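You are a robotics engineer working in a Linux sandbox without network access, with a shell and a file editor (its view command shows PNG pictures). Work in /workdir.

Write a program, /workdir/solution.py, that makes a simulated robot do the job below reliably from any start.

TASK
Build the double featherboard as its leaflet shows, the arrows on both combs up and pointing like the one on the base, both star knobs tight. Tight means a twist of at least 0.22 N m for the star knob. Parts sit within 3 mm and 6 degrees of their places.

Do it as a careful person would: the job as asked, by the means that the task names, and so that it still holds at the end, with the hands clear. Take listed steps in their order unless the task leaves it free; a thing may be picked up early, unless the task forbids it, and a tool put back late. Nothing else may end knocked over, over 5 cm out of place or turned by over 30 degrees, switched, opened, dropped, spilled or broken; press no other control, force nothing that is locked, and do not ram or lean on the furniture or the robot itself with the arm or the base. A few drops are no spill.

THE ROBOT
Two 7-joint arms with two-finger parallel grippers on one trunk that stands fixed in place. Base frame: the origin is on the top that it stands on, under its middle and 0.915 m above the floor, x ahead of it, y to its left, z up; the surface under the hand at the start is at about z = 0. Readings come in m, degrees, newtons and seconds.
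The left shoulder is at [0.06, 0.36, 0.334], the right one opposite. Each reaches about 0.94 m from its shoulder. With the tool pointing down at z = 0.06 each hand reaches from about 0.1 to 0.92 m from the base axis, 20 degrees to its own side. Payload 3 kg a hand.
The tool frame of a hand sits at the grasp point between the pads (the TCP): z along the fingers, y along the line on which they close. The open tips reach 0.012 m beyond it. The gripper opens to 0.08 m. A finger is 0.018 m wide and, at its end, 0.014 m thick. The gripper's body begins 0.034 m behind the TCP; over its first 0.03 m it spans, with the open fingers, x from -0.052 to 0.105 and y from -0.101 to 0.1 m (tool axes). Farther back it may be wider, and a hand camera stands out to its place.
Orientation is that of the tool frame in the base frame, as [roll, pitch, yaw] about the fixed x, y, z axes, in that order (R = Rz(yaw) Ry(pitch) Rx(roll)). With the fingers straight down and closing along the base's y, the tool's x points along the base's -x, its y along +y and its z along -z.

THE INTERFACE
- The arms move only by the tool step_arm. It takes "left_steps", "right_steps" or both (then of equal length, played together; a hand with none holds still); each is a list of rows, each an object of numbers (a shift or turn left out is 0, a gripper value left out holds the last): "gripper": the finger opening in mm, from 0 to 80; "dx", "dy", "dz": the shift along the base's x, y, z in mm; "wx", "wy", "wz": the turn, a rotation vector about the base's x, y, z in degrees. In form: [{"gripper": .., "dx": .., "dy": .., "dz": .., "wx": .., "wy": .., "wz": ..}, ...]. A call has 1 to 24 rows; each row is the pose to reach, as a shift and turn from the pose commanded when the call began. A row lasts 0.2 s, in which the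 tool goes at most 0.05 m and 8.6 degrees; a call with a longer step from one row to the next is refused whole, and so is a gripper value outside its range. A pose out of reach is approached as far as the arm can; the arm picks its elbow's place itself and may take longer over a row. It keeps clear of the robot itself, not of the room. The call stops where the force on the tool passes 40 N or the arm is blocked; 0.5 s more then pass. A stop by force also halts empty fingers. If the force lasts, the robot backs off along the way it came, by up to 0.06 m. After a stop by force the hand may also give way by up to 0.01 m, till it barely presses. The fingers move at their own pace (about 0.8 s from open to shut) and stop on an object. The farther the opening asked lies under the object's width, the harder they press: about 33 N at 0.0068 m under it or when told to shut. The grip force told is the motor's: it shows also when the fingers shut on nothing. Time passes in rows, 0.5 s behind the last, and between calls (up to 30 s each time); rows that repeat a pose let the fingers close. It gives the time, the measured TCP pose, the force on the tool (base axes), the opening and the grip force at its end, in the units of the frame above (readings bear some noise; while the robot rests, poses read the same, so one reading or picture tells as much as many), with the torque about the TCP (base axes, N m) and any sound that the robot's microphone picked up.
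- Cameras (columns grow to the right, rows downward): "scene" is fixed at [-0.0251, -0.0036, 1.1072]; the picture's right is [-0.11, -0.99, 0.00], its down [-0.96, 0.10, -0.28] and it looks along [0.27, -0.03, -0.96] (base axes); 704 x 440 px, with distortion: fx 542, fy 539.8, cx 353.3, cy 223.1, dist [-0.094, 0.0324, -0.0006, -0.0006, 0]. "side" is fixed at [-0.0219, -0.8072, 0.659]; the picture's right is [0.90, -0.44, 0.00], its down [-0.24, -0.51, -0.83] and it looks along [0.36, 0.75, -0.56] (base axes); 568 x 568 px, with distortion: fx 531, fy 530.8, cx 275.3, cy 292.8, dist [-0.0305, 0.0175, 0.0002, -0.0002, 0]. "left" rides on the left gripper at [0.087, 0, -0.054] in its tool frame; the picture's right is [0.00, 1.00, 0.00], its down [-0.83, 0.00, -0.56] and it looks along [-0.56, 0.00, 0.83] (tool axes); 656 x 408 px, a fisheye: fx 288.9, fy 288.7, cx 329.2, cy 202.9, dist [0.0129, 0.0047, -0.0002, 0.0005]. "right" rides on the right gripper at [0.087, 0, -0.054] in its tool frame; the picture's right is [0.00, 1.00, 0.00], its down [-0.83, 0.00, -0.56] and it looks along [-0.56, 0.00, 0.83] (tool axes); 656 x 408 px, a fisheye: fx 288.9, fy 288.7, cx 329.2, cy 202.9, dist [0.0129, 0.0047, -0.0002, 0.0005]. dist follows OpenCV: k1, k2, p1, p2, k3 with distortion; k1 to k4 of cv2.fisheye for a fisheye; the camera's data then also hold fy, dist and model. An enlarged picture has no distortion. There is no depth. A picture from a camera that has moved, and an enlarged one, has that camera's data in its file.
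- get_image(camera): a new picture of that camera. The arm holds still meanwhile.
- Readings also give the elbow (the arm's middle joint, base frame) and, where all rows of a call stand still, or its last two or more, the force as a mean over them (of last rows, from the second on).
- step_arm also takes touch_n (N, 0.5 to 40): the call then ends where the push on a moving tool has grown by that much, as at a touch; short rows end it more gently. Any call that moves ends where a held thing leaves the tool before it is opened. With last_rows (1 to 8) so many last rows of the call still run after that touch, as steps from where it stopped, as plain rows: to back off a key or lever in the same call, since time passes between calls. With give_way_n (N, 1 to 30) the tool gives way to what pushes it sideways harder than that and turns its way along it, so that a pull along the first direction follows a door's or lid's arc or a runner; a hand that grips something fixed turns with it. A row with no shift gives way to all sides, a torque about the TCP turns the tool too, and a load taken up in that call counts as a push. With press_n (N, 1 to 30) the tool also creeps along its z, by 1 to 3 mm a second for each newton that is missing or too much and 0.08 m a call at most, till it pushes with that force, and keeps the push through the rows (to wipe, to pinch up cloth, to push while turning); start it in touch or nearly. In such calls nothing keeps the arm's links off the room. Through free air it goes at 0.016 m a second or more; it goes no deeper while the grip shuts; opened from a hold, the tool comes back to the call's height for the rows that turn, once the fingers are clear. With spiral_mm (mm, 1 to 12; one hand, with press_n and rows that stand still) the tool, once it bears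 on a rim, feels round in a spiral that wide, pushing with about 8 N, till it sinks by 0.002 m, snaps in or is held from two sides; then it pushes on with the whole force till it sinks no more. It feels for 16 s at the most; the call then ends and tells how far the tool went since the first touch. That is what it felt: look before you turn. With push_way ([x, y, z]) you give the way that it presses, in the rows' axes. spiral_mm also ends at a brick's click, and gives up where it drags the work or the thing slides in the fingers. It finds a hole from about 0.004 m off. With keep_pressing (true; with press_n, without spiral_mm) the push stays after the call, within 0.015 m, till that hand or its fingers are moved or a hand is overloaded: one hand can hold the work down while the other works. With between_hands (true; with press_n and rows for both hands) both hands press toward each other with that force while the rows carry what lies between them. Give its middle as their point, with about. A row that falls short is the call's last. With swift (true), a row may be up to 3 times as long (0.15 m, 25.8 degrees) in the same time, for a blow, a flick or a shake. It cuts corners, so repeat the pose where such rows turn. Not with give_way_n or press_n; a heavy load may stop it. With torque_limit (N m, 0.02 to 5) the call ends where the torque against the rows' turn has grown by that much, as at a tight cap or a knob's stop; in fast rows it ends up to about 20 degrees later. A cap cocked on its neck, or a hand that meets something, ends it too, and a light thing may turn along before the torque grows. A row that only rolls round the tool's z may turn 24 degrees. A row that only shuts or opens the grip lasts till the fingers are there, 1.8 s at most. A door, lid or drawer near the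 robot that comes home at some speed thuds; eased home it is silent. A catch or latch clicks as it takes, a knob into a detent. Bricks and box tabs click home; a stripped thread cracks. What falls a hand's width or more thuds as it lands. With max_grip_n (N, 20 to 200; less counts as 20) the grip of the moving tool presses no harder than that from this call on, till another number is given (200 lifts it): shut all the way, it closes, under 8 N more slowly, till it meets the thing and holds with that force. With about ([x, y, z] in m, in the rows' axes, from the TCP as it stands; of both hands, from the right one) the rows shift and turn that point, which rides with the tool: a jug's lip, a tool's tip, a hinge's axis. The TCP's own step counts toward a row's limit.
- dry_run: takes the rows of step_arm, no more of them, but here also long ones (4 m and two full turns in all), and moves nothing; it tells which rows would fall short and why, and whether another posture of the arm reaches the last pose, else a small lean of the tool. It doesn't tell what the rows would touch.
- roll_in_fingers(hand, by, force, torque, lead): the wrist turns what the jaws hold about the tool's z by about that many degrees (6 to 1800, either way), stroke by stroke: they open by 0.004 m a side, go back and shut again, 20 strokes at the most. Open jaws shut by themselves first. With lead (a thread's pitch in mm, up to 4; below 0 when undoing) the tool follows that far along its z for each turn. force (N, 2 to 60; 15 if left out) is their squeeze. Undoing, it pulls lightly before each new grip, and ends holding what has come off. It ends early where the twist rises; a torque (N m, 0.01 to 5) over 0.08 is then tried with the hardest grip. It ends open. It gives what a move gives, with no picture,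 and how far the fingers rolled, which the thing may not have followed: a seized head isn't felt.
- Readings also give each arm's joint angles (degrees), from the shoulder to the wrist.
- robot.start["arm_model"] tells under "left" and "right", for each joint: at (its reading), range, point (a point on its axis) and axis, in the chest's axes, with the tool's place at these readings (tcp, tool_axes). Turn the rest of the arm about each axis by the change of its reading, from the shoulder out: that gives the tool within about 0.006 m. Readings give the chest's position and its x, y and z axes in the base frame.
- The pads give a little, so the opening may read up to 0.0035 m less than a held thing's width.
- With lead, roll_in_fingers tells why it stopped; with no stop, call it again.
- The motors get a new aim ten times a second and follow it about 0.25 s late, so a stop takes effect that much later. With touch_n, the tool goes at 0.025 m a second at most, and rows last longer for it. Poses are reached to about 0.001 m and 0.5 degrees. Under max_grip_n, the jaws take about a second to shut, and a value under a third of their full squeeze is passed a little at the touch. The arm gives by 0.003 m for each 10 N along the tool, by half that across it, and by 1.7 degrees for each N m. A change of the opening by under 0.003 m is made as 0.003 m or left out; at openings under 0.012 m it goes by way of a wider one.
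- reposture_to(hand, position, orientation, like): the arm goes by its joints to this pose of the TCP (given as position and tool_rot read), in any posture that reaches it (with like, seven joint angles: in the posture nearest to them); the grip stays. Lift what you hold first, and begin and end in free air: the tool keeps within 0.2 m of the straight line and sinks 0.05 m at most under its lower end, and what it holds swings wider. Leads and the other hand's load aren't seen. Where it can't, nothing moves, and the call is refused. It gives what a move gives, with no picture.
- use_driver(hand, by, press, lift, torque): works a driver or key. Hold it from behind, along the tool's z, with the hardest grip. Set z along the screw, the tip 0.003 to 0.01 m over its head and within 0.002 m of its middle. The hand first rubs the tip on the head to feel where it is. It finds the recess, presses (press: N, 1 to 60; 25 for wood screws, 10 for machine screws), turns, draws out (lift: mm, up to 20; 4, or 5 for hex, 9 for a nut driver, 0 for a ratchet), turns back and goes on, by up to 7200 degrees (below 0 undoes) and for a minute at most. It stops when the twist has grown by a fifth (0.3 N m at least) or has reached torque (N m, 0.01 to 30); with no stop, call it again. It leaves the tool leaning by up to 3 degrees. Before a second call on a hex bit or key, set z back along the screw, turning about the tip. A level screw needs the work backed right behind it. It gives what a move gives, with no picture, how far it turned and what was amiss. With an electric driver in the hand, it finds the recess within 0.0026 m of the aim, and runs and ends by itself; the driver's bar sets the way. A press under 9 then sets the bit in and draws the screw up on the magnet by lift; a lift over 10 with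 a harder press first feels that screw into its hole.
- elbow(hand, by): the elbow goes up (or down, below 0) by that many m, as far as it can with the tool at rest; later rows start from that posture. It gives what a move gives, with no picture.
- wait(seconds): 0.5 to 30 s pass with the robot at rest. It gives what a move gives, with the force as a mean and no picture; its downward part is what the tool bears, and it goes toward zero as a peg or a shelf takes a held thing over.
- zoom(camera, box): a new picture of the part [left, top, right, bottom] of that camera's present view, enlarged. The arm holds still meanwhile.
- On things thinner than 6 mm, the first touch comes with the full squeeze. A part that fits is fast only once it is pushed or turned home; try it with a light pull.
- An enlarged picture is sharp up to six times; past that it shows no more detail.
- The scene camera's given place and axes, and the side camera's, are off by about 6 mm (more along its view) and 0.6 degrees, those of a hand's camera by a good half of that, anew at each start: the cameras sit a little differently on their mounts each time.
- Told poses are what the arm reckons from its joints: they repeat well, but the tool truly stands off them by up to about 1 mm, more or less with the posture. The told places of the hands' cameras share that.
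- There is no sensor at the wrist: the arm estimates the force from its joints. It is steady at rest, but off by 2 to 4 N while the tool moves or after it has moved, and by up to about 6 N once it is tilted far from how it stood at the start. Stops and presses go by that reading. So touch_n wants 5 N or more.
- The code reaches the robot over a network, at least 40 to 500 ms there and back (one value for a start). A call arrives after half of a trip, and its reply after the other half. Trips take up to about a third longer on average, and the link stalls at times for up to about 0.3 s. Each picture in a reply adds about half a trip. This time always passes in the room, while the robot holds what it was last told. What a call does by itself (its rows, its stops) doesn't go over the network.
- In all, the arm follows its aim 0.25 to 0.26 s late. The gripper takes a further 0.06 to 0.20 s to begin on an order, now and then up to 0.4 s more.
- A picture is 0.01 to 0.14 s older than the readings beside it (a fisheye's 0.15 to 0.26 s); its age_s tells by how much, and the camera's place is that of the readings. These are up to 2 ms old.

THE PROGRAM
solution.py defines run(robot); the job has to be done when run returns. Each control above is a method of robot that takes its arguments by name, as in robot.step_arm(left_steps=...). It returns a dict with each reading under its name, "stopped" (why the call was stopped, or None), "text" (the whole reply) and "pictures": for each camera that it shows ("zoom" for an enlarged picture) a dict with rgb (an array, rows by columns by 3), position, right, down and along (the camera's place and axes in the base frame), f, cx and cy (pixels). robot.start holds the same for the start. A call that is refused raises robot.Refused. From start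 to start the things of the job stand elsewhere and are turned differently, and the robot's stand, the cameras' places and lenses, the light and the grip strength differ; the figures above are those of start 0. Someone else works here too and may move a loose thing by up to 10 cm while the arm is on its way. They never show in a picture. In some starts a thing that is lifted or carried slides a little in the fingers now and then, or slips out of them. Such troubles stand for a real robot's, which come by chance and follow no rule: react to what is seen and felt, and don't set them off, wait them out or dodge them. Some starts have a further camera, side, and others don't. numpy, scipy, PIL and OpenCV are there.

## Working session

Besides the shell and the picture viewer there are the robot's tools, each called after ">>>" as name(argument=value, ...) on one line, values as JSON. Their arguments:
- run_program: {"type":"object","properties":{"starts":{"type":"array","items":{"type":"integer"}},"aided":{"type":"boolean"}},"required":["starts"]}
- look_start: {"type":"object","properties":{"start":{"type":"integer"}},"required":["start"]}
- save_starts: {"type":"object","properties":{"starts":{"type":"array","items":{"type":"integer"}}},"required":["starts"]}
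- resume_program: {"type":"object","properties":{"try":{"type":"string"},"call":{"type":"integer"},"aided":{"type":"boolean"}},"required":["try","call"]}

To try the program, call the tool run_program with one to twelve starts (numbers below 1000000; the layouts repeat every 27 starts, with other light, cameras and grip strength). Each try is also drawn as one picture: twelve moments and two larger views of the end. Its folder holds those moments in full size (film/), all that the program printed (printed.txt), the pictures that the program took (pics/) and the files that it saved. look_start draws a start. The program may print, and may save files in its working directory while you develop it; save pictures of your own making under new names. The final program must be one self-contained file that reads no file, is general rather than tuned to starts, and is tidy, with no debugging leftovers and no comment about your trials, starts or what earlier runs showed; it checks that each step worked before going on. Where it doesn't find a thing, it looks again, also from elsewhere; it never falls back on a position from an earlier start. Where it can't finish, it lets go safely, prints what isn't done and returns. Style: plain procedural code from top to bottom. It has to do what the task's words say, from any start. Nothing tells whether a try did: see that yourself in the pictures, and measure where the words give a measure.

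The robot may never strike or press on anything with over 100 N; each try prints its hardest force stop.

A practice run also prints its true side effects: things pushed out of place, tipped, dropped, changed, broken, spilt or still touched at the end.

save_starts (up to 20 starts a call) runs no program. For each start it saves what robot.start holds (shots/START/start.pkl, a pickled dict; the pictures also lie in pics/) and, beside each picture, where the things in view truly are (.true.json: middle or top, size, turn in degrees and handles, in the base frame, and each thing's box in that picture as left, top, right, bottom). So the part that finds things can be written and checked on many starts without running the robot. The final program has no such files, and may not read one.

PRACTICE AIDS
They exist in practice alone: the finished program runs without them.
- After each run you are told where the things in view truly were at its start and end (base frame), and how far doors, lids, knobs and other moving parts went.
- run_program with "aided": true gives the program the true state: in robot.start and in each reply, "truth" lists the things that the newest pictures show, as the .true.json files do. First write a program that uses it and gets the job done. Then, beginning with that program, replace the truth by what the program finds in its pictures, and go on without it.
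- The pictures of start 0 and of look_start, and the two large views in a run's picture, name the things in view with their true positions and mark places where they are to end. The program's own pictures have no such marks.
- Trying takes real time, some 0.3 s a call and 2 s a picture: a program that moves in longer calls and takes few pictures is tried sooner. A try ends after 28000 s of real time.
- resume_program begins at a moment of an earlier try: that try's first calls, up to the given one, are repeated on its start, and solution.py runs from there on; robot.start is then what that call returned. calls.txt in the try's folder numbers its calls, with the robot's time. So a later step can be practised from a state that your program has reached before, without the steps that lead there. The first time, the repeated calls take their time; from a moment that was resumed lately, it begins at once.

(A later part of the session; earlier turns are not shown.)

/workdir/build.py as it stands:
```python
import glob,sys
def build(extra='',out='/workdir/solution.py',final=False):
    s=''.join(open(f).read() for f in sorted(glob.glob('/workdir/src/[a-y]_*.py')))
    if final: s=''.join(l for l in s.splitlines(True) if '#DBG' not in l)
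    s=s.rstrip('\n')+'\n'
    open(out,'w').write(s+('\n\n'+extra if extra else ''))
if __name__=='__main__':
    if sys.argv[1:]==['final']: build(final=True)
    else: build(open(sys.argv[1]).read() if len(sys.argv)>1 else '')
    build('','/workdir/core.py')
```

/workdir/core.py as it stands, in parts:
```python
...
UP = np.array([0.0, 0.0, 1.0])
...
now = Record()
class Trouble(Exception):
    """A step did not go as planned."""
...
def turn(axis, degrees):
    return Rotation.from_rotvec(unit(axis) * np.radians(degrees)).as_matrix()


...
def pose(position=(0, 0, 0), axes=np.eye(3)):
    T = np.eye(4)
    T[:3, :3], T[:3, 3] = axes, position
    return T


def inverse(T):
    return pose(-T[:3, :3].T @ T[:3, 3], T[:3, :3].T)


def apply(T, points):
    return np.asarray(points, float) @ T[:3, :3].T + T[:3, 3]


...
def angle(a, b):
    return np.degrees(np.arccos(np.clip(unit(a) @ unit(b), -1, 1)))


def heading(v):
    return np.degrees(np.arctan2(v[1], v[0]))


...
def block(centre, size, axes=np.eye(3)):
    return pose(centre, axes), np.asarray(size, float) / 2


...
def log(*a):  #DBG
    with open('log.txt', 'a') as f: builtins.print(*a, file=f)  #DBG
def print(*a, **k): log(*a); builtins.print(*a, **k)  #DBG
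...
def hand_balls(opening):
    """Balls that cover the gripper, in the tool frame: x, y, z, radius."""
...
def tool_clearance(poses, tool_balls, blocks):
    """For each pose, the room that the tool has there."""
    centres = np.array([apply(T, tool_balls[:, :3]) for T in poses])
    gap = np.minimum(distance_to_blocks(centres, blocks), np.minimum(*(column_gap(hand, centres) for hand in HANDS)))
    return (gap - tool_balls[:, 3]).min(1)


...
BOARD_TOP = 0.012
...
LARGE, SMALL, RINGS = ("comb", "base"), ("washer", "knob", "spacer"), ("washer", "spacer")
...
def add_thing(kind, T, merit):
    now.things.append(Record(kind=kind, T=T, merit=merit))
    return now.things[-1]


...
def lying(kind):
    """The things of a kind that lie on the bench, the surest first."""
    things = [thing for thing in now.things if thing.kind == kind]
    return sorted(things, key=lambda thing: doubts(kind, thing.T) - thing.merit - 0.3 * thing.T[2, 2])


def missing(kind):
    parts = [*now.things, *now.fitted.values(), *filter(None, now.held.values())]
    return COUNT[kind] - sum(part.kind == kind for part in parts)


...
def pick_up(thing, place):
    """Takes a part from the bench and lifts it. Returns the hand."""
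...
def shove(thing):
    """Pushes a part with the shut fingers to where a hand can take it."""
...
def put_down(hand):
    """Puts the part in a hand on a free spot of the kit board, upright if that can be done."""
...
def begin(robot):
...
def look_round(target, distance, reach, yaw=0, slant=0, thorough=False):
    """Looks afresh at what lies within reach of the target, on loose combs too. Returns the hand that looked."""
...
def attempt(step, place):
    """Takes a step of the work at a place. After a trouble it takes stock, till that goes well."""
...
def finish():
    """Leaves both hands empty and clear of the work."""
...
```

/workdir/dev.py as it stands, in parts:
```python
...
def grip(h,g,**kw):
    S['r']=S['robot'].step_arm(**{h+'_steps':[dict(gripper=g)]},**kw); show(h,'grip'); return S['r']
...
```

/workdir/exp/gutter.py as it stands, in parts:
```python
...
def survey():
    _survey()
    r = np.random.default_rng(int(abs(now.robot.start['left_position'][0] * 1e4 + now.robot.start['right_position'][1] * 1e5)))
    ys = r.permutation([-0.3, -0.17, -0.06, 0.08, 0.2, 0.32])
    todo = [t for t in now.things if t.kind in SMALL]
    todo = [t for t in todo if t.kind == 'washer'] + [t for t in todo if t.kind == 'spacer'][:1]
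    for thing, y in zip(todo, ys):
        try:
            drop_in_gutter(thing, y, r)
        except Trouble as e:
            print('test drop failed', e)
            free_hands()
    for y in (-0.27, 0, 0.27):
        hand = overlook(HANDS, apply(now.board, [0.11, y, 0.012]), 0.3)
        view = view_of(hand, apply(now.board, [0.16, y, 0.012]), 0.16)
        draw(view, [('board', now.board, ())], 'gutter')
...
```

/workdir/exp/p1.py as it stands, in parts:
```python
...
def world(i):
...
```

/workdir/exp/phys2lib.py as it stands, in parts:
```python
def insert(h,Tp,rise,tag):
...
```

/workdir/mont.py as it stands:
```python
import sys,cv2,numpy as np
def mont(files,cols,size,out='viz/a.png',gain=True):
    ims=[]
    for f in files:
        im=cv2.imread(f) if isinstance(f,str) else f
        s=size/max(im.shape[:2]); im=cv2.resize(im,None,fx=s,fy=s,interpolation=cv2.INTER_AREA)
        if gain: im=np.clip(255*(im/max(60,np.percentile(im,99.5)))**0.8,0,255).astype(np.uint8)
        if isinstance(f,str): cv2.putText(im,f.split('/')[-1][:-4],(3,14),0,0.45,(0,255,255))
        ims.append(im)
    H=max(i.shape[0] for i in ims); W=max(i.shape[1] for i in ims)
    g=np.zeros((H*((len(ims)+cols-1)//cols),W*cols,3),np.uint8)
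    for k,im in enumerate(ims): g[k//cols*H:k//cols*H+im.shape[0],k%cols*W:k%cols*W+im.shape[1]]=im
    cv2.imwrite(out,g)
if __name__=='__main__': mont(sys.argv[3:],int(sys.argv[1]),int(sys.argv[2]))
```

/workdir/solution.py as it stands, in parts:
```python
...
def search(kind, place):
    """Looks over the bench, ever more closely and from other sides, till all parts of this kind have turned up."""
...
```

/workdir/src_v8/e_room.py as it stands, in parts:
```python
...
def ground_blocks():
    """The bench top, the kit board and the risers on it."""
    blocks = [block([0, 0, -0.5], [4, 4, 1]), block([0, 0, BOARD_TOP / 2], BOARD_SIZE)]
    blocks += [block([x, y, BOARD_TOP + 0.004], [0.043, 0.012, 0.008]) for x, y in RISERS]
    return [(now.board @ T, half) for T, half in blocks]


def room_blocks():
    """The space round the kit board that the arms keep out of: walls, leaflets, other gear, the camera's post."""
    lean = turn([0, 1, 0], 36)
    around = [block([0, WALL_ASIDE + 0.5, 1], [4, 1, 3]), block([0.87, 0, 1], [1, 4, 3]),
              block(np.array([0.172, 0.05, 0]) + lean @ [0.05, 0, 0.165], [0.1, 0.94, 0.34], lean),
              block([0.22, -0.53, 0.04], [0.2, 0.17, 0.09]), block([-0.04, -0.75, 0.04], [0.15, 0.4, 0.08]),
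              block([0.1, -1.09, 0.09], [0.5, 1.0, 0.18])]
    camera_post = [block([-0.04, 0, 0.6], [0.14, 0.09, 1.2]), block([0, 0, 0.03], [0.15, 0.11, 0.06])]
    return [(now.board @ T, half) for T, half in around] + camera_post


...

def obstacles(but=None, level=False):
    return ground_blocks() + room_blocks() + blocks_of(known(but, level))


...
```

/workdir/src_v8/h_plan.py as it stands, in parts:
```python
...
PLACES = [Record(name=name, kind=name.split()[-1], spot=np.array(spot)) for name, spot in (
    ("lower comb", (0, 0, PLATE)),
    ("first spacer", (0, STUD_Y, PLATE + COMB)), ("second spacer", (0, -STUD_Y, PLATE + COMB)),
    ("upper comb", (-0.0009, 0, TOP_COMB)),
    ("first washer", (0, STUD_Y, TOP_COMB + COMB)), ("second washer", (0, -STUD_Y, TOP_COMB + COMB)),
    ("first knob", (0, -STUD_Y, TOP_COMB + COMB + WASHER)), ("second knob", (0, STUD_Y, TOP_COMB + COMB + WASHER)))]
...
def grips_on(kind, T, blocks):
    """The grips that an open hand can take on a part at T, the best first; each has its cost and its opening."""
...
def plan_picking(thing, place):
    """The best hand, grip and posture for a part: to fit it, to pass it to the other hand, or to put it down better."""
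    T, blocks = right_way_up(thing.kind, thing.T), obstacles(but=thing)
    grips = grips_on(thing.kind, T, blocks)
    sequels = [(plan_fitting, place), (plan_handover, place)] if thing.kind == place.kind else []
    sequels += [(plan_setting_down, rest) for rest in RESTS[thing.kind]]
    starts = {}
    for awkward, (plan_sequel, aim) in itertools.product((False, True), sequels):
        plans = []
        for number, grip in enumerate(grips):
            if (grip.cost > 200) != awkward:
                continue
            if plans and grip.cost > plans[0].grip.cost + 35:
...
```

```bash
cd /workdir; python3 build.py final; md5sum solution.py; diff final_v8.py.txt solution.py; python3 - <<'E'
import glob,re,numpy as np,collections
# after each natural slip: where was that kind next hovered over with a good match (board frame x)
out=collections.defaultdict(list)
for f in sorted(glob.glob('runs/0*/log.txt')):
    L=open(f).read().split('\n')
    if any('DROP' in l for l in L): continue
    bx=None
    for l in L:
        m=re.search(r'base \w+ [\d.]+ at \[ *([-\d.]+) +([-\d.]+)',l)
        if m: bx=float(m[1])+0.05; break
    if bx is None: continue
    for i,l in enumerate(L):
        m=re.search(r'a (\w+) slipped out',l)
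        if not m: continue
        n=0
        for k in L[i:]:
            h=re.search(r'hover \w+ '+m[1]+r' ([\d.]+) .* at \[ *([-\d.]+) +([-\d.]+) +([-\d.]+)',k)
            if h and float(h[1])>0.38:
                if m[1]=='washer' and abs(float(h[4])-0.021)<0.002 and n==0: n=1; continue
                out[m[1]].append(round(float(h[2])-bx,3)); break
for k,v in out.items(): print(k,len(v),sorted(v))
E
```

```text
8d26f706c7eb11d8eea7012c8a215326  solution.py
1097c1097
<         "washer": ([(0, 360, 0)], [(25, 45, 0)]),
---
>         "washer": ([(0, 360, 0)], [(25, 45, 0), (50, 30, 0)]),
1686c1686,1691
<         merit, T = identify(view, kind, view_pixels(view, middle), 0.018, others, WAYS[kind][0], earlier=[thing.T])
---
>         uv = view_pixels(view, middle)
>         plain = identify(view, kind, uv, 0.018, others, WAYS[kind][0], earlier=[thing.T])
>         # One that is wedged, as between the board and a leaflet, may lie at any tilt and height.
>         depths = [shifted(plain[1], depth * view.T[:3, 2]) for depth in (-0.008, -0.004, 0.004, 0.008)]
>         wedged = identify(view, kind, uv, 0.018, others, WAYS[kind][1], earlier=depths)
>         merit, T = wedged if wedged[0] > plain[0] + 0.05 else plain
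2225a2231
>     at_leaflets = [((0.11, y, BOARD_TOP), 0.3, 0.15, 0, 0, True) for y in (-0.27, 0, 0.27)]
2227c2233
<     for centre, distance, reach, yaw, slant, thorough in wide + outer + close:
---
>     for centre, distance, reach, yaw, slant, thorough in wide + outer + at_leaflets + close:
comb 15 [-0.075, -0.075, -0.072, -0.035, -0.027, -0.004, 0.014, 0.023, 0.027, 0.027, 0.03, 0.055, 0.056, 0.057, 0.089]
spacer 10 [-0.144, -0.144, -0.129, -0.07, -0.05, -0.049, -0.022, 0.095, 0.118, 0.132]
washer 4 [-0.082, -0.073, -0.03, -0.001]
knob 9 [-0.17, -0.082, -0.077, -0.003, 0.004, 0.013, 0.064, 0.068, 0.075]
```

```bash
cd /workdir; python3 mont.py 3 500 runs/055_start10/v*gutter.jpg runs/055_start13/v*gutter.jpg runs/055_start2/v*gutter.jpg; grep -E 'DROP|shove|hover.*washer|^At the first washer' runs/055_start10/log.txt | cut -c1-140 | head -40
```

```text
[41] hover right washer 0.70 then 0.65 colour True at [ 0.3589 -0.0854  0.021 ] moved [-0.3153  0.5264  0.0634] tilt 0
[58] DROP washer [0.5379 0.0889 0.062 ]
[68] hover right washer 0.77 then 0.71 colour True at [ 0.269  -0.0853  0.021 ] moved [-0.3455  0.2419  0.091 ] tilt 0
[84] DROP washer [0.5284 0.229  0.0778]
[117] DROP spacer [0.5251 0.349  0.0793]
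At the first washer: the washer can neither be taken nor pushed clear
[803] hover left washer 0.62 then 0.62 colour True at [0.5246 0.0891 0.0055] moved [ 3.5 -1.1 -7.5] tilt 24
[813] hover right washer 0.39 then 0.39 colour True at [0.5249 0.0891 0.0047] moved [ 0.3 -0.  -0.8] tilt 23
At the first washer: the washer is not where it was
[819] shove right washer [ 0.0011  0.025  -0.    ] lean 20 at [0.524  0.0532 0.0168]
At the first washer: no hand can take the washer at [0.526 0.088 0.   ], so it was pushed
At the first washer: the washer can neither be taken nor pushed clear
[1096] shove right washer [ 0.023  -0.0444 -0.    ] lean 20 at [ 0.3372 -0.0629  0.0346]
At the first washer: no hand can take the washer at [ 0.352 -0.092  0.021], so it was pushed
[1197] hover right washer 0.47 then 0.44 colour True at [0.5254 0.0986 0.001 ] moved [  4.7   7.7 -11.9] tilt 0
[1197] shove right washer [ 0.0011  0.025  -0.    ] lean 20 at [0.5239 0.0636 0.017 ]
At the first washer: no hand can take the washer at [ 0.525  0.099 -0.   ], so it was pushed
[1226] shove left washer [ 0.0011  0.025  -0.    ] lean 20 at [0.5239 0.074  0.0167]
At the first washer: no hand can take the washer at [ 0.525  0.109 -0.   ], so it was pushed
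At the first washer: the washer can neither be taken nor pushed clear
[1641] shove left washer [ 0.0011  0.025  -0.    ] lean 20 at [0.5239 0.0849 0.0169]
At the first washer: no hand can take the washer at [ 0.525  0.12  -0.   ], so it was pushed
[1686] shove left washer [ 0.0011  0.025  -0.    ] lean 20 at [0.524  0.1013 0.0167]
At the first washer: no hand can take the washer at [ 0.525  0.136 -0.   ], so it was pushed
At the first washer: the washer can neither be taken nor pushed clear
At the first washer: the washer can neither be taken nor pushed clear
At the first washer: the washer can neither be taken nor pushed clear
At the first washer: the washer can neither be taken nor pushed clear
```

View /workdir/viz/a.png

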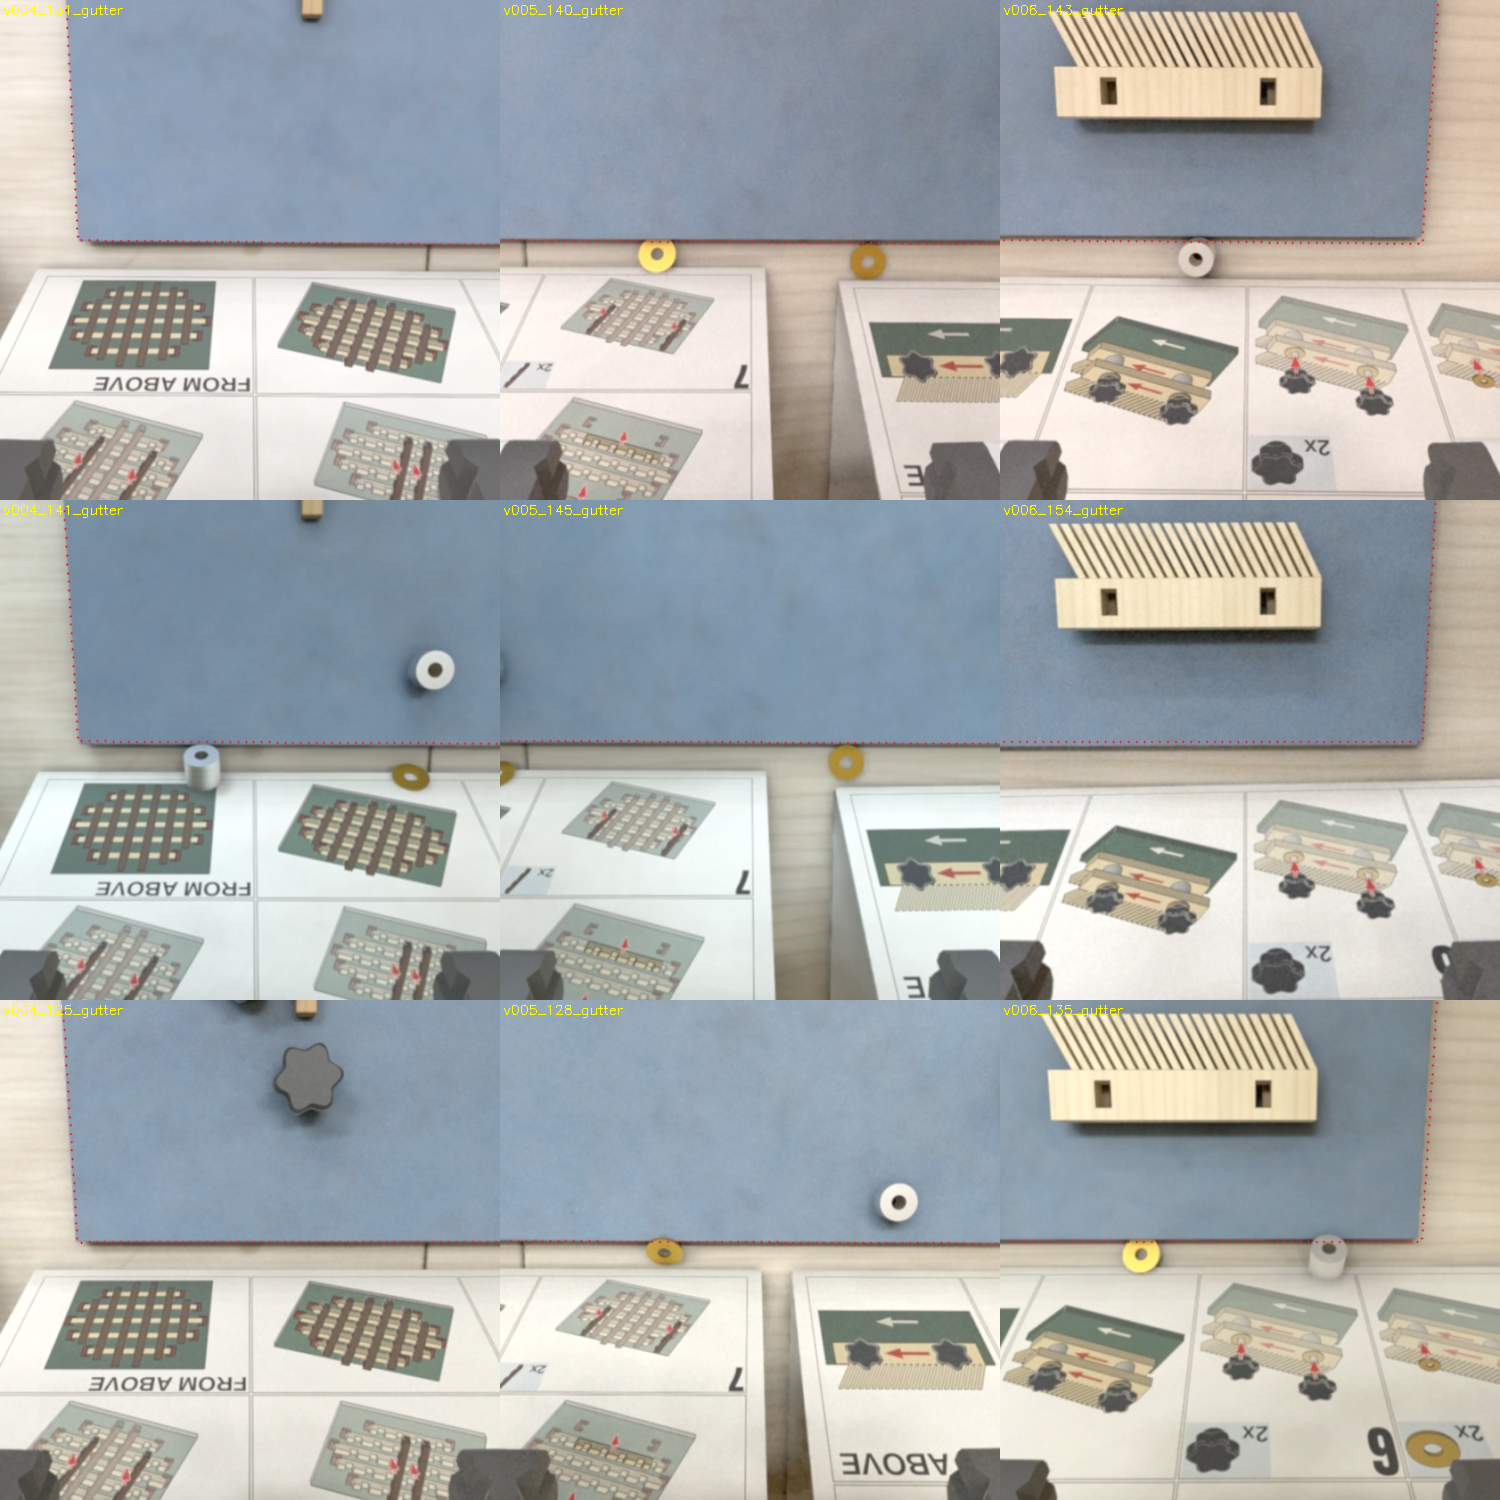

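```bash
cd /workdir; export OMP_NUM_THREADS=1 OPENBLAS_NUM_THREADS=1; cp -r src src_v9; python3 - <<'E'
p='src/e_room.py'; s=open(p).read()
s=s.replace('''def room_blocks():
    """The space round the kit board that the arms keep out of: walls, leaflets, other gear, the camera's post."""
''','''def room_blocks(give=0.0):
    """The space round the kit board that the arms keep out of: walls, leaflets, other gear, the camera's post.

    The leaflets stand loose; give is how far they may be nudged back.
    """
''')
s=s.replace("block(np.array([0.172, 0.05, 0])","block(np.array([0.172 + give, 0.05, 0])")
s=s.replace('''def obstacles(but=None, level=False):
    return ground_blocks() + room_blocks() + blocks_of''','''def obstacles(but=None, level=False, give=0.0):
    return ground_blocks() + room_blocks(give) + blocks_of''')
open(p,'w').write(s)
p='src/h_plan.py'; s=open(p).read()
old="    grips = grips_on(thing.kind, T, blocks)\n    sequels"
assert old in s
s=s.replace(old,"    grips = grips_on(thing.kind, T, blocks) or grips_on(thing.kind, T, obstacles(but=thing, give=0.012))\n    sequels")
open(p,'w').write(s)
E
python3 build.py final; cat > exp/g5.py <<'E'
import sys; sys.path.insert(0,'/workdir/exp')
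from p1 import *
core.dbg=lambda *a:None
cases=[(0.167,0.001,0),(0.171,0.001,0),(0.1646,0.0055,24),(0.166,0.009,45),(0.176,0.011,-54),(0.168,0.004,-15),(0.1655,0.001,0)]
for x,z,t in cases:
    for y in (-0.2,0.1):
        world(0); now.things=[k for k in now.things if k.kind in LARGE]
        R=turn([0,1,0],t); th=add_thing('washer',pose(apply(now.board,[x,y,z])-R@[0,0,0.001],R),1)
        try:
            pl=plan_picking(th,PLACES[4])
            room=tool_clearance([pl.at],hand_balls(pl.grip.opening),room_blocks())[0]
            print(x,z,t,y,pl.hand,pl.sequel.__name__,'lean',round(angle(pl.at[:3,2],-UP)),'yaw',round(heading(pl.at[:3,1])-90),'cost',round(pl.grip.cost),'feels',pl.grip.feels,'tcp',1000*apply(inverse(now.board),pl.at[:3,3]),'into leaflet mm',round(-1000*room,1),flush=True)
        except Trouble as e: print(x,z,t,y,e,flush=True)
E
cd exp; python3 g5.py
```

```text
0.167 0.001 0 -0.2 right plan_fitting lean 0 yaw 0 cost 110 feels True tcp [ 167.  -200.    14.5] into leaflet mm 1.9
0.167 0.001 0 0.1 left plan_fitting lean 0 yaw 0 cost 110 feels True tcp [167.  100.   14.5] into leaflet mm 1.9
0.171 0.001 0 -0.2 right plan_fitting lean 0 yaw 0 cost 110 feels True tcp [ 171.  -200.    14.5] into leaflet mm 5.1
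0.171 0.001 0 0.1 left plan_fitting lean 0 yaw 0 cost 110 feels True tcp [171.  100.   14.5] into leaflet mm 5.1
0.1646 0.0055 24 -0.2 right plan_setting_down lean 35 yaw -180 cost 197 feels False tcp [ 166.319 -200.      15.249] into leaflet mm -0.1
0.1646 0.0055 24 0.1 left plan_setting_down lean 35 yaw -180 cost 197 feels False tcp [166.319 100.     15.249] into leaflet mm -0.1
0.166 0.009 45 -0.2 no hand can take the washer at [ 0.525 -0.2    0.008]
0.166 0.009 45 0.1 no hand can take the washer at [0.525 0.1   0.008]
0.176 0.011 -54 -0.2 right plan_fitting lean 35 yaw -180 cost 243 feels True tcp [ 162.523 -200.      18.044] into leaflet mm -4.8
0.176 0.011 -54 0.1 right plan_fitting lean 35 yaw -180 cost 243 feels True tcp [162.523 100.     18.044] into leaflet mm -4.8
0.168 0.004 -15 -0.2 right plan_fitting lean 10 yaw 0 cost 147 feels True tcp [ 165.656 -200.      17.295] into leaflet mm -1.7
0.168 0.004 -15 0.1 left plan_fitting lean 10 yaw 0 cost 147 feels True tcp [165.656 100.     17.295] into leaflet mm -1.7
0.1655 0.001 0 -0.2 right plan_fitting lean 0 yaw 0 cost 130 feels True tcp [ 165.5 -200.    14.5] into leaflet mm 0.7
0.1655 0.001 0 0.1 left plan_fitting lean 0 yaw 0 cost 130 feels True tcp [165.5 100.   14.5] into leaflet mm 0.7
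```

```bash
cd /workdir; python3 - <<'E'
s=open('exp/gutter.py').read()
s=s.replace(" + [t for t in todo if t.kind == 'spacer'][:1]","")
s=s.replace("ys = r.permutation([-0.3, -0.17, -0.06, 0.08, 0.2, 0.32])","ys = [r.choice([-0.3, -0.17, -0.06]), r.choice([0.08, 0.2, 0.32])]")
s=s[:s.index("    for y in (-0.27, 0, 0.27):")]
s+='''def in_gutter():
    return [t for t in lying('washer') if apply(inverse(now.board), t.T[:3, 3])[0] > 0.14]
def rescue(place):
    for y in (-0.27, 0, 0.27):
        if missing('washer') > 0:
            look_round(apply(now.board, (0.11, y, BOARD_TOP)), 0.3, 0.15, 0, 0, True)
    if in_gutter():
        thing = in_gutter()[0]
        try:
            put_down(pick_up(thing, place))
        except NoRoom as trouble:
            shove(thing)
            raise Trouble(f"{trouble}, so it was pushed")
def run(robot):
    begin(robot)
    survey()
    for _ in range(8):
        if now.reply['time_s'] < 800 and (missing('washer') > 0 or in_gutter()):
            attempt(rescue, PLACES[4])
    finish()
    print('washers left in the gap:', len(in_gutter()), 'missing:', missing('washer'))
'''
open('exp/gutter2.py','w').write(s)
E
python3 build.py exp/gutter2.py
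```

```text
(no output)
```

>>> run_program(starts=[10,13,2])

```text
start 10: the program ran to its end; ended at 442 s after 262 calls; force stops 0; side effects: none; picture: runs/056_start10/film.png
truly, at the start (base frame, m): maple featherboard comb middle [0.285, 0.384, 0.027], turned -90.0 degrees; aluminium spacer middle [0.494, 0.226, 0.022], turned 54.0 degrees; brass washer middle [0.27, -0.085, 0.021], turned -180.0 degrees; maple featherboard comb middle [0.415, 0.384, 0.027], turned -90.0 degrees; aluminium spacer middle [0.206, -0.199, 0.022], turned -157.0 degrees; brass washer middle [0.36, -0.085, 0.021], turned -180.0 degrees; star knob middle [0.174, 0.039, 0.018], turned 102.0 degrees; star knob middle [0.26, -0.179, 0.024], turned 57.0 degrees; trivet leaflet middle [0.631, -0.05, 0.133], turned -90.0 degrees; featherboard leaflet middle [0.641, 0.418, 0.133], turned -90.0 degrees; ear defenders middle [0.58, -0.366, 0.041], turned -90.0 degrees; blue kit board middle [0.36, 0.15, 0.01], turned -90.0 degrees; featherboard base middle [0.287, 0.15, 0.051], turned -90.0 degrees
truly, at the end (base frame, m): maple featherboard comb middle [0.285, 0.384, 0.027], turned -90.0 degrees; aluminium spacer middle [0.494, 0.226, 0.022], turned 54.0 degrees; brass washer middle [0.526, 0.221, 0.001], turned 118.0 degrees; maple featherboard comb middle [0.415, 0.384, 0.027], turned -90.0 degrees; aluminium spacer middle [0.206, -0.199, 0.022], turned -157.0 degrees; brass washer middle [0.356, -0.171, 0.013], turned 178.0 degrees; star knob middle [0.174, 0.039, 0.018], turned 102.0 degrees; star knob middle [0.26, -0.179, 0.024], turned 57.0 degrees; fixings box latch middle [0.464, -0.541, 0.141], turned to 0.0 degrees (shut 0.0, open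 100.0); steel bench weight middle [0.32, -0.491, 0.101], turned -90.0 degrees; dowel box lid middle [0.32, -0.491, 0.068], turned -96.0 degrees; ear defenders middle [0.58, -0.366, 0.041], turned -90.0 degrees; featherboard leaflet middle [0.643, 0.419, 0.133], turned -90.0 degrees; fixings box lid middle [0.53, -0.691, 0.15], turned -90.0 degrees; dowel box middle [0.32, -0.491, 0.03], turned -96.0 degrees; clear fixings box middle [0.525, -0.69, 0.111], turned -90.0 degrees
truly, parts that move: fixings box latch turns from 0 (shut) to 100 (open) degrees: 0 at the start, 0 to 0 on the way, 0 at the end
At the first washer: the left hand got no proper hold of a washer
At the first washer: the washer can neither be taken nor pushed clear
At the first washer: the left hand got no proper hold of a washer
washers left in the gap: 0 missing: 1

start 13: the program ran to its end; ended at 411 s after 263 calls; force stops 0; side effects: none; picture: runs/056_start13/film.png
truly, at the start (base frame, m): maple featherboard comb middle [0.235, 0.184, 0.027], turned -90.0 degrees; aluminium spacer middle [0.382, 0.007, 0.022], turned 180.0 degrees; brass washer middle [0.22, -0.285, 0.021], turned 180.0 degrees; maple featherboard comb middle [0.365, 0.184, 0.027], turned -90.0 degrees; aluminium spacer middle [0.417, -0.213, 0.022], turned -131.0 degrees; brass washer middle [0.31, -0.285, 0.021], turned 180.0 degrees; star knob middle [0.223, -0.197, 0.024], turned -121.0 degrees; star knob middle [0.173, -0.443, 0.012], turned -128.0 degrees; ear defenders middle [0.53, -0.566, 0.041], turned -90.0 degrees; fixings box latch middle [0.414, -0.741, 0.141], turned to 0.0 degrees (shut 0.0, open 100.0); steel bench weight middle [0.27, -0.691, 0.101], turned -90.0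 degrees; dowel box lid middle [0.27, -0.691, 0.068], turned -96.0 degrees; trivet leaflet middle [0.581, -0.25, 0.133], turned -90.0 degrees; featherboard leaflet middle [0.588, 0.218, 0.133], turned -89.0 degrees; hinge middle [0.48, -0.795, 0.093], turned -90.0 degrees; blue kit board middle [0.31, -0.05, 0.01], turned -90.0 degrees
truly, at the end (base frame, m): maple featherboard comb middle [0.235, 0.184, 0.027], turned -90.0 degrees; aluminium spacer middle [0.382, 0.007, 0.022], turned -180.0 degrees; brass washer middle [0.332, -0.184, 0.013], turned -49.0 degrees; maple featherboard comb middle [0.365, 0.184, 0.027], turned -90.0 degrees; aluminium spacer middle [0.417, -0.213, 0.022], turned -131.0 degrees; brass washer middle [0.379, -0.34, 0.013], turned 47.0 degrees; star knob middle [0.223, -0.197, 0.024], turned -121.0 degrees; star knob middle [0.173, -0.443, 0.012], turned -128.0 degrees; featherboard leaflet middle [0.589, 0.218, 0.133], turned -89.0 degrees; ear defenders middle [0.53, -0.566, 0.041], turned -90.0 degrees; trivet leaflet middle [0.586, -0.251, 0.133], turned -90.0 degrees; fixings box latch middle [0.414, -0.741, 0.141], turned to 0.0 degrees (shut 0.0, open 100.0); steel bench weight middle [0.27, -0.691, 0.101], turned -90.0 degrees; dowel box lid middle [0.27, -0.691, 0.068], turned -96.0 degrees
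truly, parts that move: fixings box latch turns from 0 (shut) to 100 (open) degrees: 0 at the start, 0 to 0 on the way, 0 at the end
At the first washer: the left hand got no proper hold of a washer
At the first washer: the right hand got no proper hold of a washer
At the first washer: the left hand got no proper hold of a washer
At the first washer: the right hand got no proper hold of a washer
washers left in the gap: 0 missing: 0

start 2: the program ran to its end; ended at 595 s after 312 calls; force stops 0; side effects: none; picture: runs/056_start2/film.png
truly, at the start (base frame, m): maple featherboard comb middle [0.285, 0.234, 0.027], turned -90.0 degrees; aluminium spacer middle [0.488, 0.09, 0.022], turned -10.0 degrees; brass washer middle [0.27, -0.235, 0.021], turned 180.0 degrees; maple featherboard comb middle [0.415, 0.234, 0.027], turned -90.0 degrees; aluminium spacer middle [0.379, 0.124, 0.022], turned 119.0 degrees; brass washer middle [0.36, -0.235, 0.021], turned 180.0 degrees; star knob middle [0.304, -0.286, 0.024], turned -104.0 degrees; star knob middle [0.419, -0.235, 0.024], turned -52.0 degrees; trivet leaflet middle [0.631, -0.2, 0.133], turned -90.0 degrees; featherboard leaflet middle [0.631, 0.24, 0.133], turned -90.0 degrees; ear defenders middle [0.58, -0.516, 0.041], turned -90.0 degrees; blue kit board middle [0.36, 0.0, 0.01], turned -90.0 degrees; featherboard base middle [0.287, 0.0, 0.051], turned -90.0 degrees; fixings box latch middle [0.464, -0.691, 0.141], turned to 0.0 degrees (shut 0.0, open 100.0)
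truly, at the end (base frame, m): maple featherboard comb middle [0.285, 0.234, 0.027], turned -90.0 degrees; aluminium spacer middle [0.488, 0.09, 0.022], turned -10.0 degrees; brass washer middle [0.527, 0.088, 0.001], turned 135.0 degrees; maple featherboard comb middle [0.415, 0.234, 0.027], turned -90.0 degrees; aluminium spacer middle [0.379, 0.124, 0.022], turned 119.0 degrees; brass washer middle [0.528, -0.277, 0.001], turned -139.0 degrees; star knob middle [0.304, -0.286, 0.024], turned -104.0 degrees; star knob middle [0.419, -0.235, 0.024], turned -52.0 degrees; fixings box latch middle [0.464, -0.691, 0.141], turned to 0.0 degrees (shut 0.0, open 100.0); steel bench weight middle [0.32, -0.641, 0.101], turned -90.0 degrees; ear defenders middle [0.58, -0.516, 0.041], turned -90.0 degrees; dowel box lid middle [0.32, -0.641, 0.068], turned -96.0 degrees; featherboard leaflet middle [0.638, 0.24, 0.133], turned -89.0 degrees; trivet leaflet middle [0.636, -0.199, 0.133], turned -90.0 degrees; dowel box middle [0.32, -0.641, 0.03], turned -96.0 degrees
truly, parts that move: fixings box latch turns from 0 (shut) to 100 (open) degrees: 0 at the start, 0 to 0 on the way, 0 at the end
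At the first washer: no hand can take the washer at [ 0.522 -0.289  0.005], so it was pushed
At the first washer: the washer can neither be taken nor pushed clear
At the first washer: the right hand got no proper hold of a washer
At the first washer: the left hand got no proper hold of a washer
washers left in the gap: 0 missing: 2
```

```bash
cd /workdir; python3 build.py final; for s in 10 13 2; do echo == $s; grep -E 'DROP|shove|hover.*washer|^At |grasp|plan |put down' runs/056_start$s/log.txt | awk '/DROP/{d++} d>=2' | cut -c1-120 | head -24; done
```

```text
== 10
[86] DROP washer [0.5237 0.2279 0.0781]
[116] plan left washer plan_fitting lean 1 yaw 0 cost 159 363
[131] hover left washer 0.62 then 0.61 colour True at [0.5274 0.2217 0.001 ] moved [0.4 0.8 0.2] tilt 0
[144] grasp left washer True opening 0.0 off [-0.0358  0.294   0.6295]
At the first washer: the left hand got no proper hold of a washer
At the first washer: the washer can neither be taken nor pushed clear
[174] plan right washer plan_fitting lean 28 yaw 1 cost 119 309
[190] hover right washer 0.78 then 0.78 colour True at [ 0.536  -0.1561  0.0096] moved [1.2 0.5 0.1] tilt 58
[190] plan right washer plan_fitting lean 35 yaw -179 cost 257 456
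[199] hover right washer 0.77 then 0.77 colour True at [ 0.5362 -0.1564  0.0098] moved [ 0.2705 -0.2833  0.1404] tilt 58
[211] grasp right washer True opening 0.022 off [ 0.8  0.4 -0.9]
[215] put down right washer tilt 3 at [ 0.3574 -0.1703  0.0137] lean 16
[230] plan left washer plan_fitting lean 0 yaw 0 cost 146 357
[235] hover left washer 0.64 then 0.64 colour True at [0.5274 0.2216 0.001 ] moved [1.1 1.  0.1] tilt 0
[249] grasp left washer True opening 0.0 off [ 0.0521 -0.0228  0.0285]
At the first washer: the left hand got no proper hold of a washer
== 13
[83] DROP washer [0.4876 0.03   0.0956]
[108] plan left washer plan_fitting lean 1 yaw 0 cost 123 200
[123] hover left washer 0.46 then 0.46 colour True at [0.4773 0.0286 0.001 ] moved [ 2.7 -0.2  0.1] tilt 0
[136] grasp left washer True opening 0.0 off [0.3626 0.0434 0.3183]
At the first washer: the left hand got no proper hold of a washer
[144] plan right washer plan_setting_down lean 22 yaw -180 cost 171 298
[155] hover right washer 0.78 then 0.78 colour True at [ 0.4735 -0.2308  0.0089] moved [ 2.5 -0.6  3. ] tilt 37
[155] plan right washer plan_setting_down lean 0 yaw 0 cost 22 151
[164] hover right washer 0.81 then 0.81 colour True at [ 0.4704 -0.2307  0.0083] moved [-3.1  0.1 -0.6] tilt 37
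[173] grasp right washer False opening 0.042 off [-0.  -0.4 10.9]
At the first washer: the right hand got no proper hold of a washer
[217] plan right washer plan_fitting lean 1 yaw 0 cost 128 230
[229] hover right washer 0.51 then 0.49 colour True at [0.4752 0.033  0.001 ] moved [0.9 0.2 0.1] tilt 0
[241] grasp right washer True opening 0.0224 off [-0.5 -0.1 -1.9]
[245] put down right washer tilt 1 at [ 0.3298 -0.1837  0.0132] lean 0
[262] plan right washer plan_setting_down lean 22 yaw -177 cost 174 338
[278] hover right washer 0.77 then 0.77 colour True at [ 0.4732 -0.2306  0.0066] moved [ 3.2 -0.3  0.8] tilt 35
[278] plan left washer plan_fitting lean 0 yaw 0 cost 68 353
[288] hover left washer 0.80 then 0.80 colour True at [ 0.4722 -0.231   0.0073] moved [-1.  -0.4  0.7] tilt 36
[297] grasp left washer False opening 0.0419 off [ 0.1  0.4 10.1]
At the first washer: the left hand got no proper hold of a washer
[314] plan right washer plan_setting_down lean 22 yaw -179 cost 175 355
[332] hover right washer 0.75 then 0.75 colour True at [ 0.473  -0.2307  0.0067] moved [ 3.1 -0.4  1. ] tilt 35
[340] grasp right washer False opening 0.042 off [-1.7  0.6  3.9]
== 2
[86] DROP washer [0.5225 0.0836 0.0715]
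[117] plan right washer plan_setting_down lean 22 yaw -180 cost 174 343
[136] hover right washer 0.73 then 0.73 colour True at [ 0.5227 -0.2892  0.0063] moved [-1.3 -2.6  0.5] tilt 34
[136] shove right washer [-0.      0.025  -0.0001] lean 20 at [ 0.5228 -0.3242  0.0217]
At the first washer: no hand can take the washer at [ 0.522 -0.289  0.005], so it was pushed
[163] plan right washer plan_setting_down lean 22 yaw -179 cost 173 302
[175] hover right washer 0.53 then 0.53 colour True at [0.5265 0.0809 0.0051] moved [ 0.4 -1.9 -0.7] tilt 24
At the first washer: the washer can neither be taken nor pushed clear
[231] plan right washer plan_fitting lean 22 yaw -181 cost 167 288
[247] hover right washer 0.69 then 0.69 colour True at [ 0.5271 -0.2794  0.001 ] moved [-0.1 -2.8 -4.7] tilt 0
[247] plan right washer plan_fitting lean 0 yaw 0 cost 110 173
[256] hover right washer 0.49 then 0.47 colour True at [ 0.5272 -0.2782  0.001 ] moved [ 0.1  1.2 -0. ] tilt 0
[266] grasp right washer False opening 0.0418 off [-0.1 -0.4 12. ]
At the first washer: the right hand got no proper hold of a washer
[542] plan left washer plan_setting_down lean 22 yaw -180 cost 172 328
[563] hover left washer 0.57 then 0.57 colour True at [0.5264 0.0843 0.0059] moved [ 0.4  1.3 -0. ] tilt 25
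[572] grasp left washer True opening 0.0 off [-0.6 -0.7  1.7]
At the first washer: the left hand got no proper hold of a washer
```

```bash
cd /workdir; python3 build.py final; md5sum solution.py; cp solution.py final_v9.py.txt; rm -rf src_v9; cp -r src src_v9; grep -nE 'dbg|DBG|draw\(|pickle|open\(|DROP|gutter|truth' solution.py; awk 'length>120' solution.py | wc -l; wc -l solution.py; python3 -c "import ast;ast.parse(open('solution.py').read());print('parses')"; diff final_v8.py.txt solution.py | grep -c '^[<>]'
```

```text
3f0ffb1bfaa322bd51de63040dd93b5c  solution.py
0
2373 solution.py
parses
27
```

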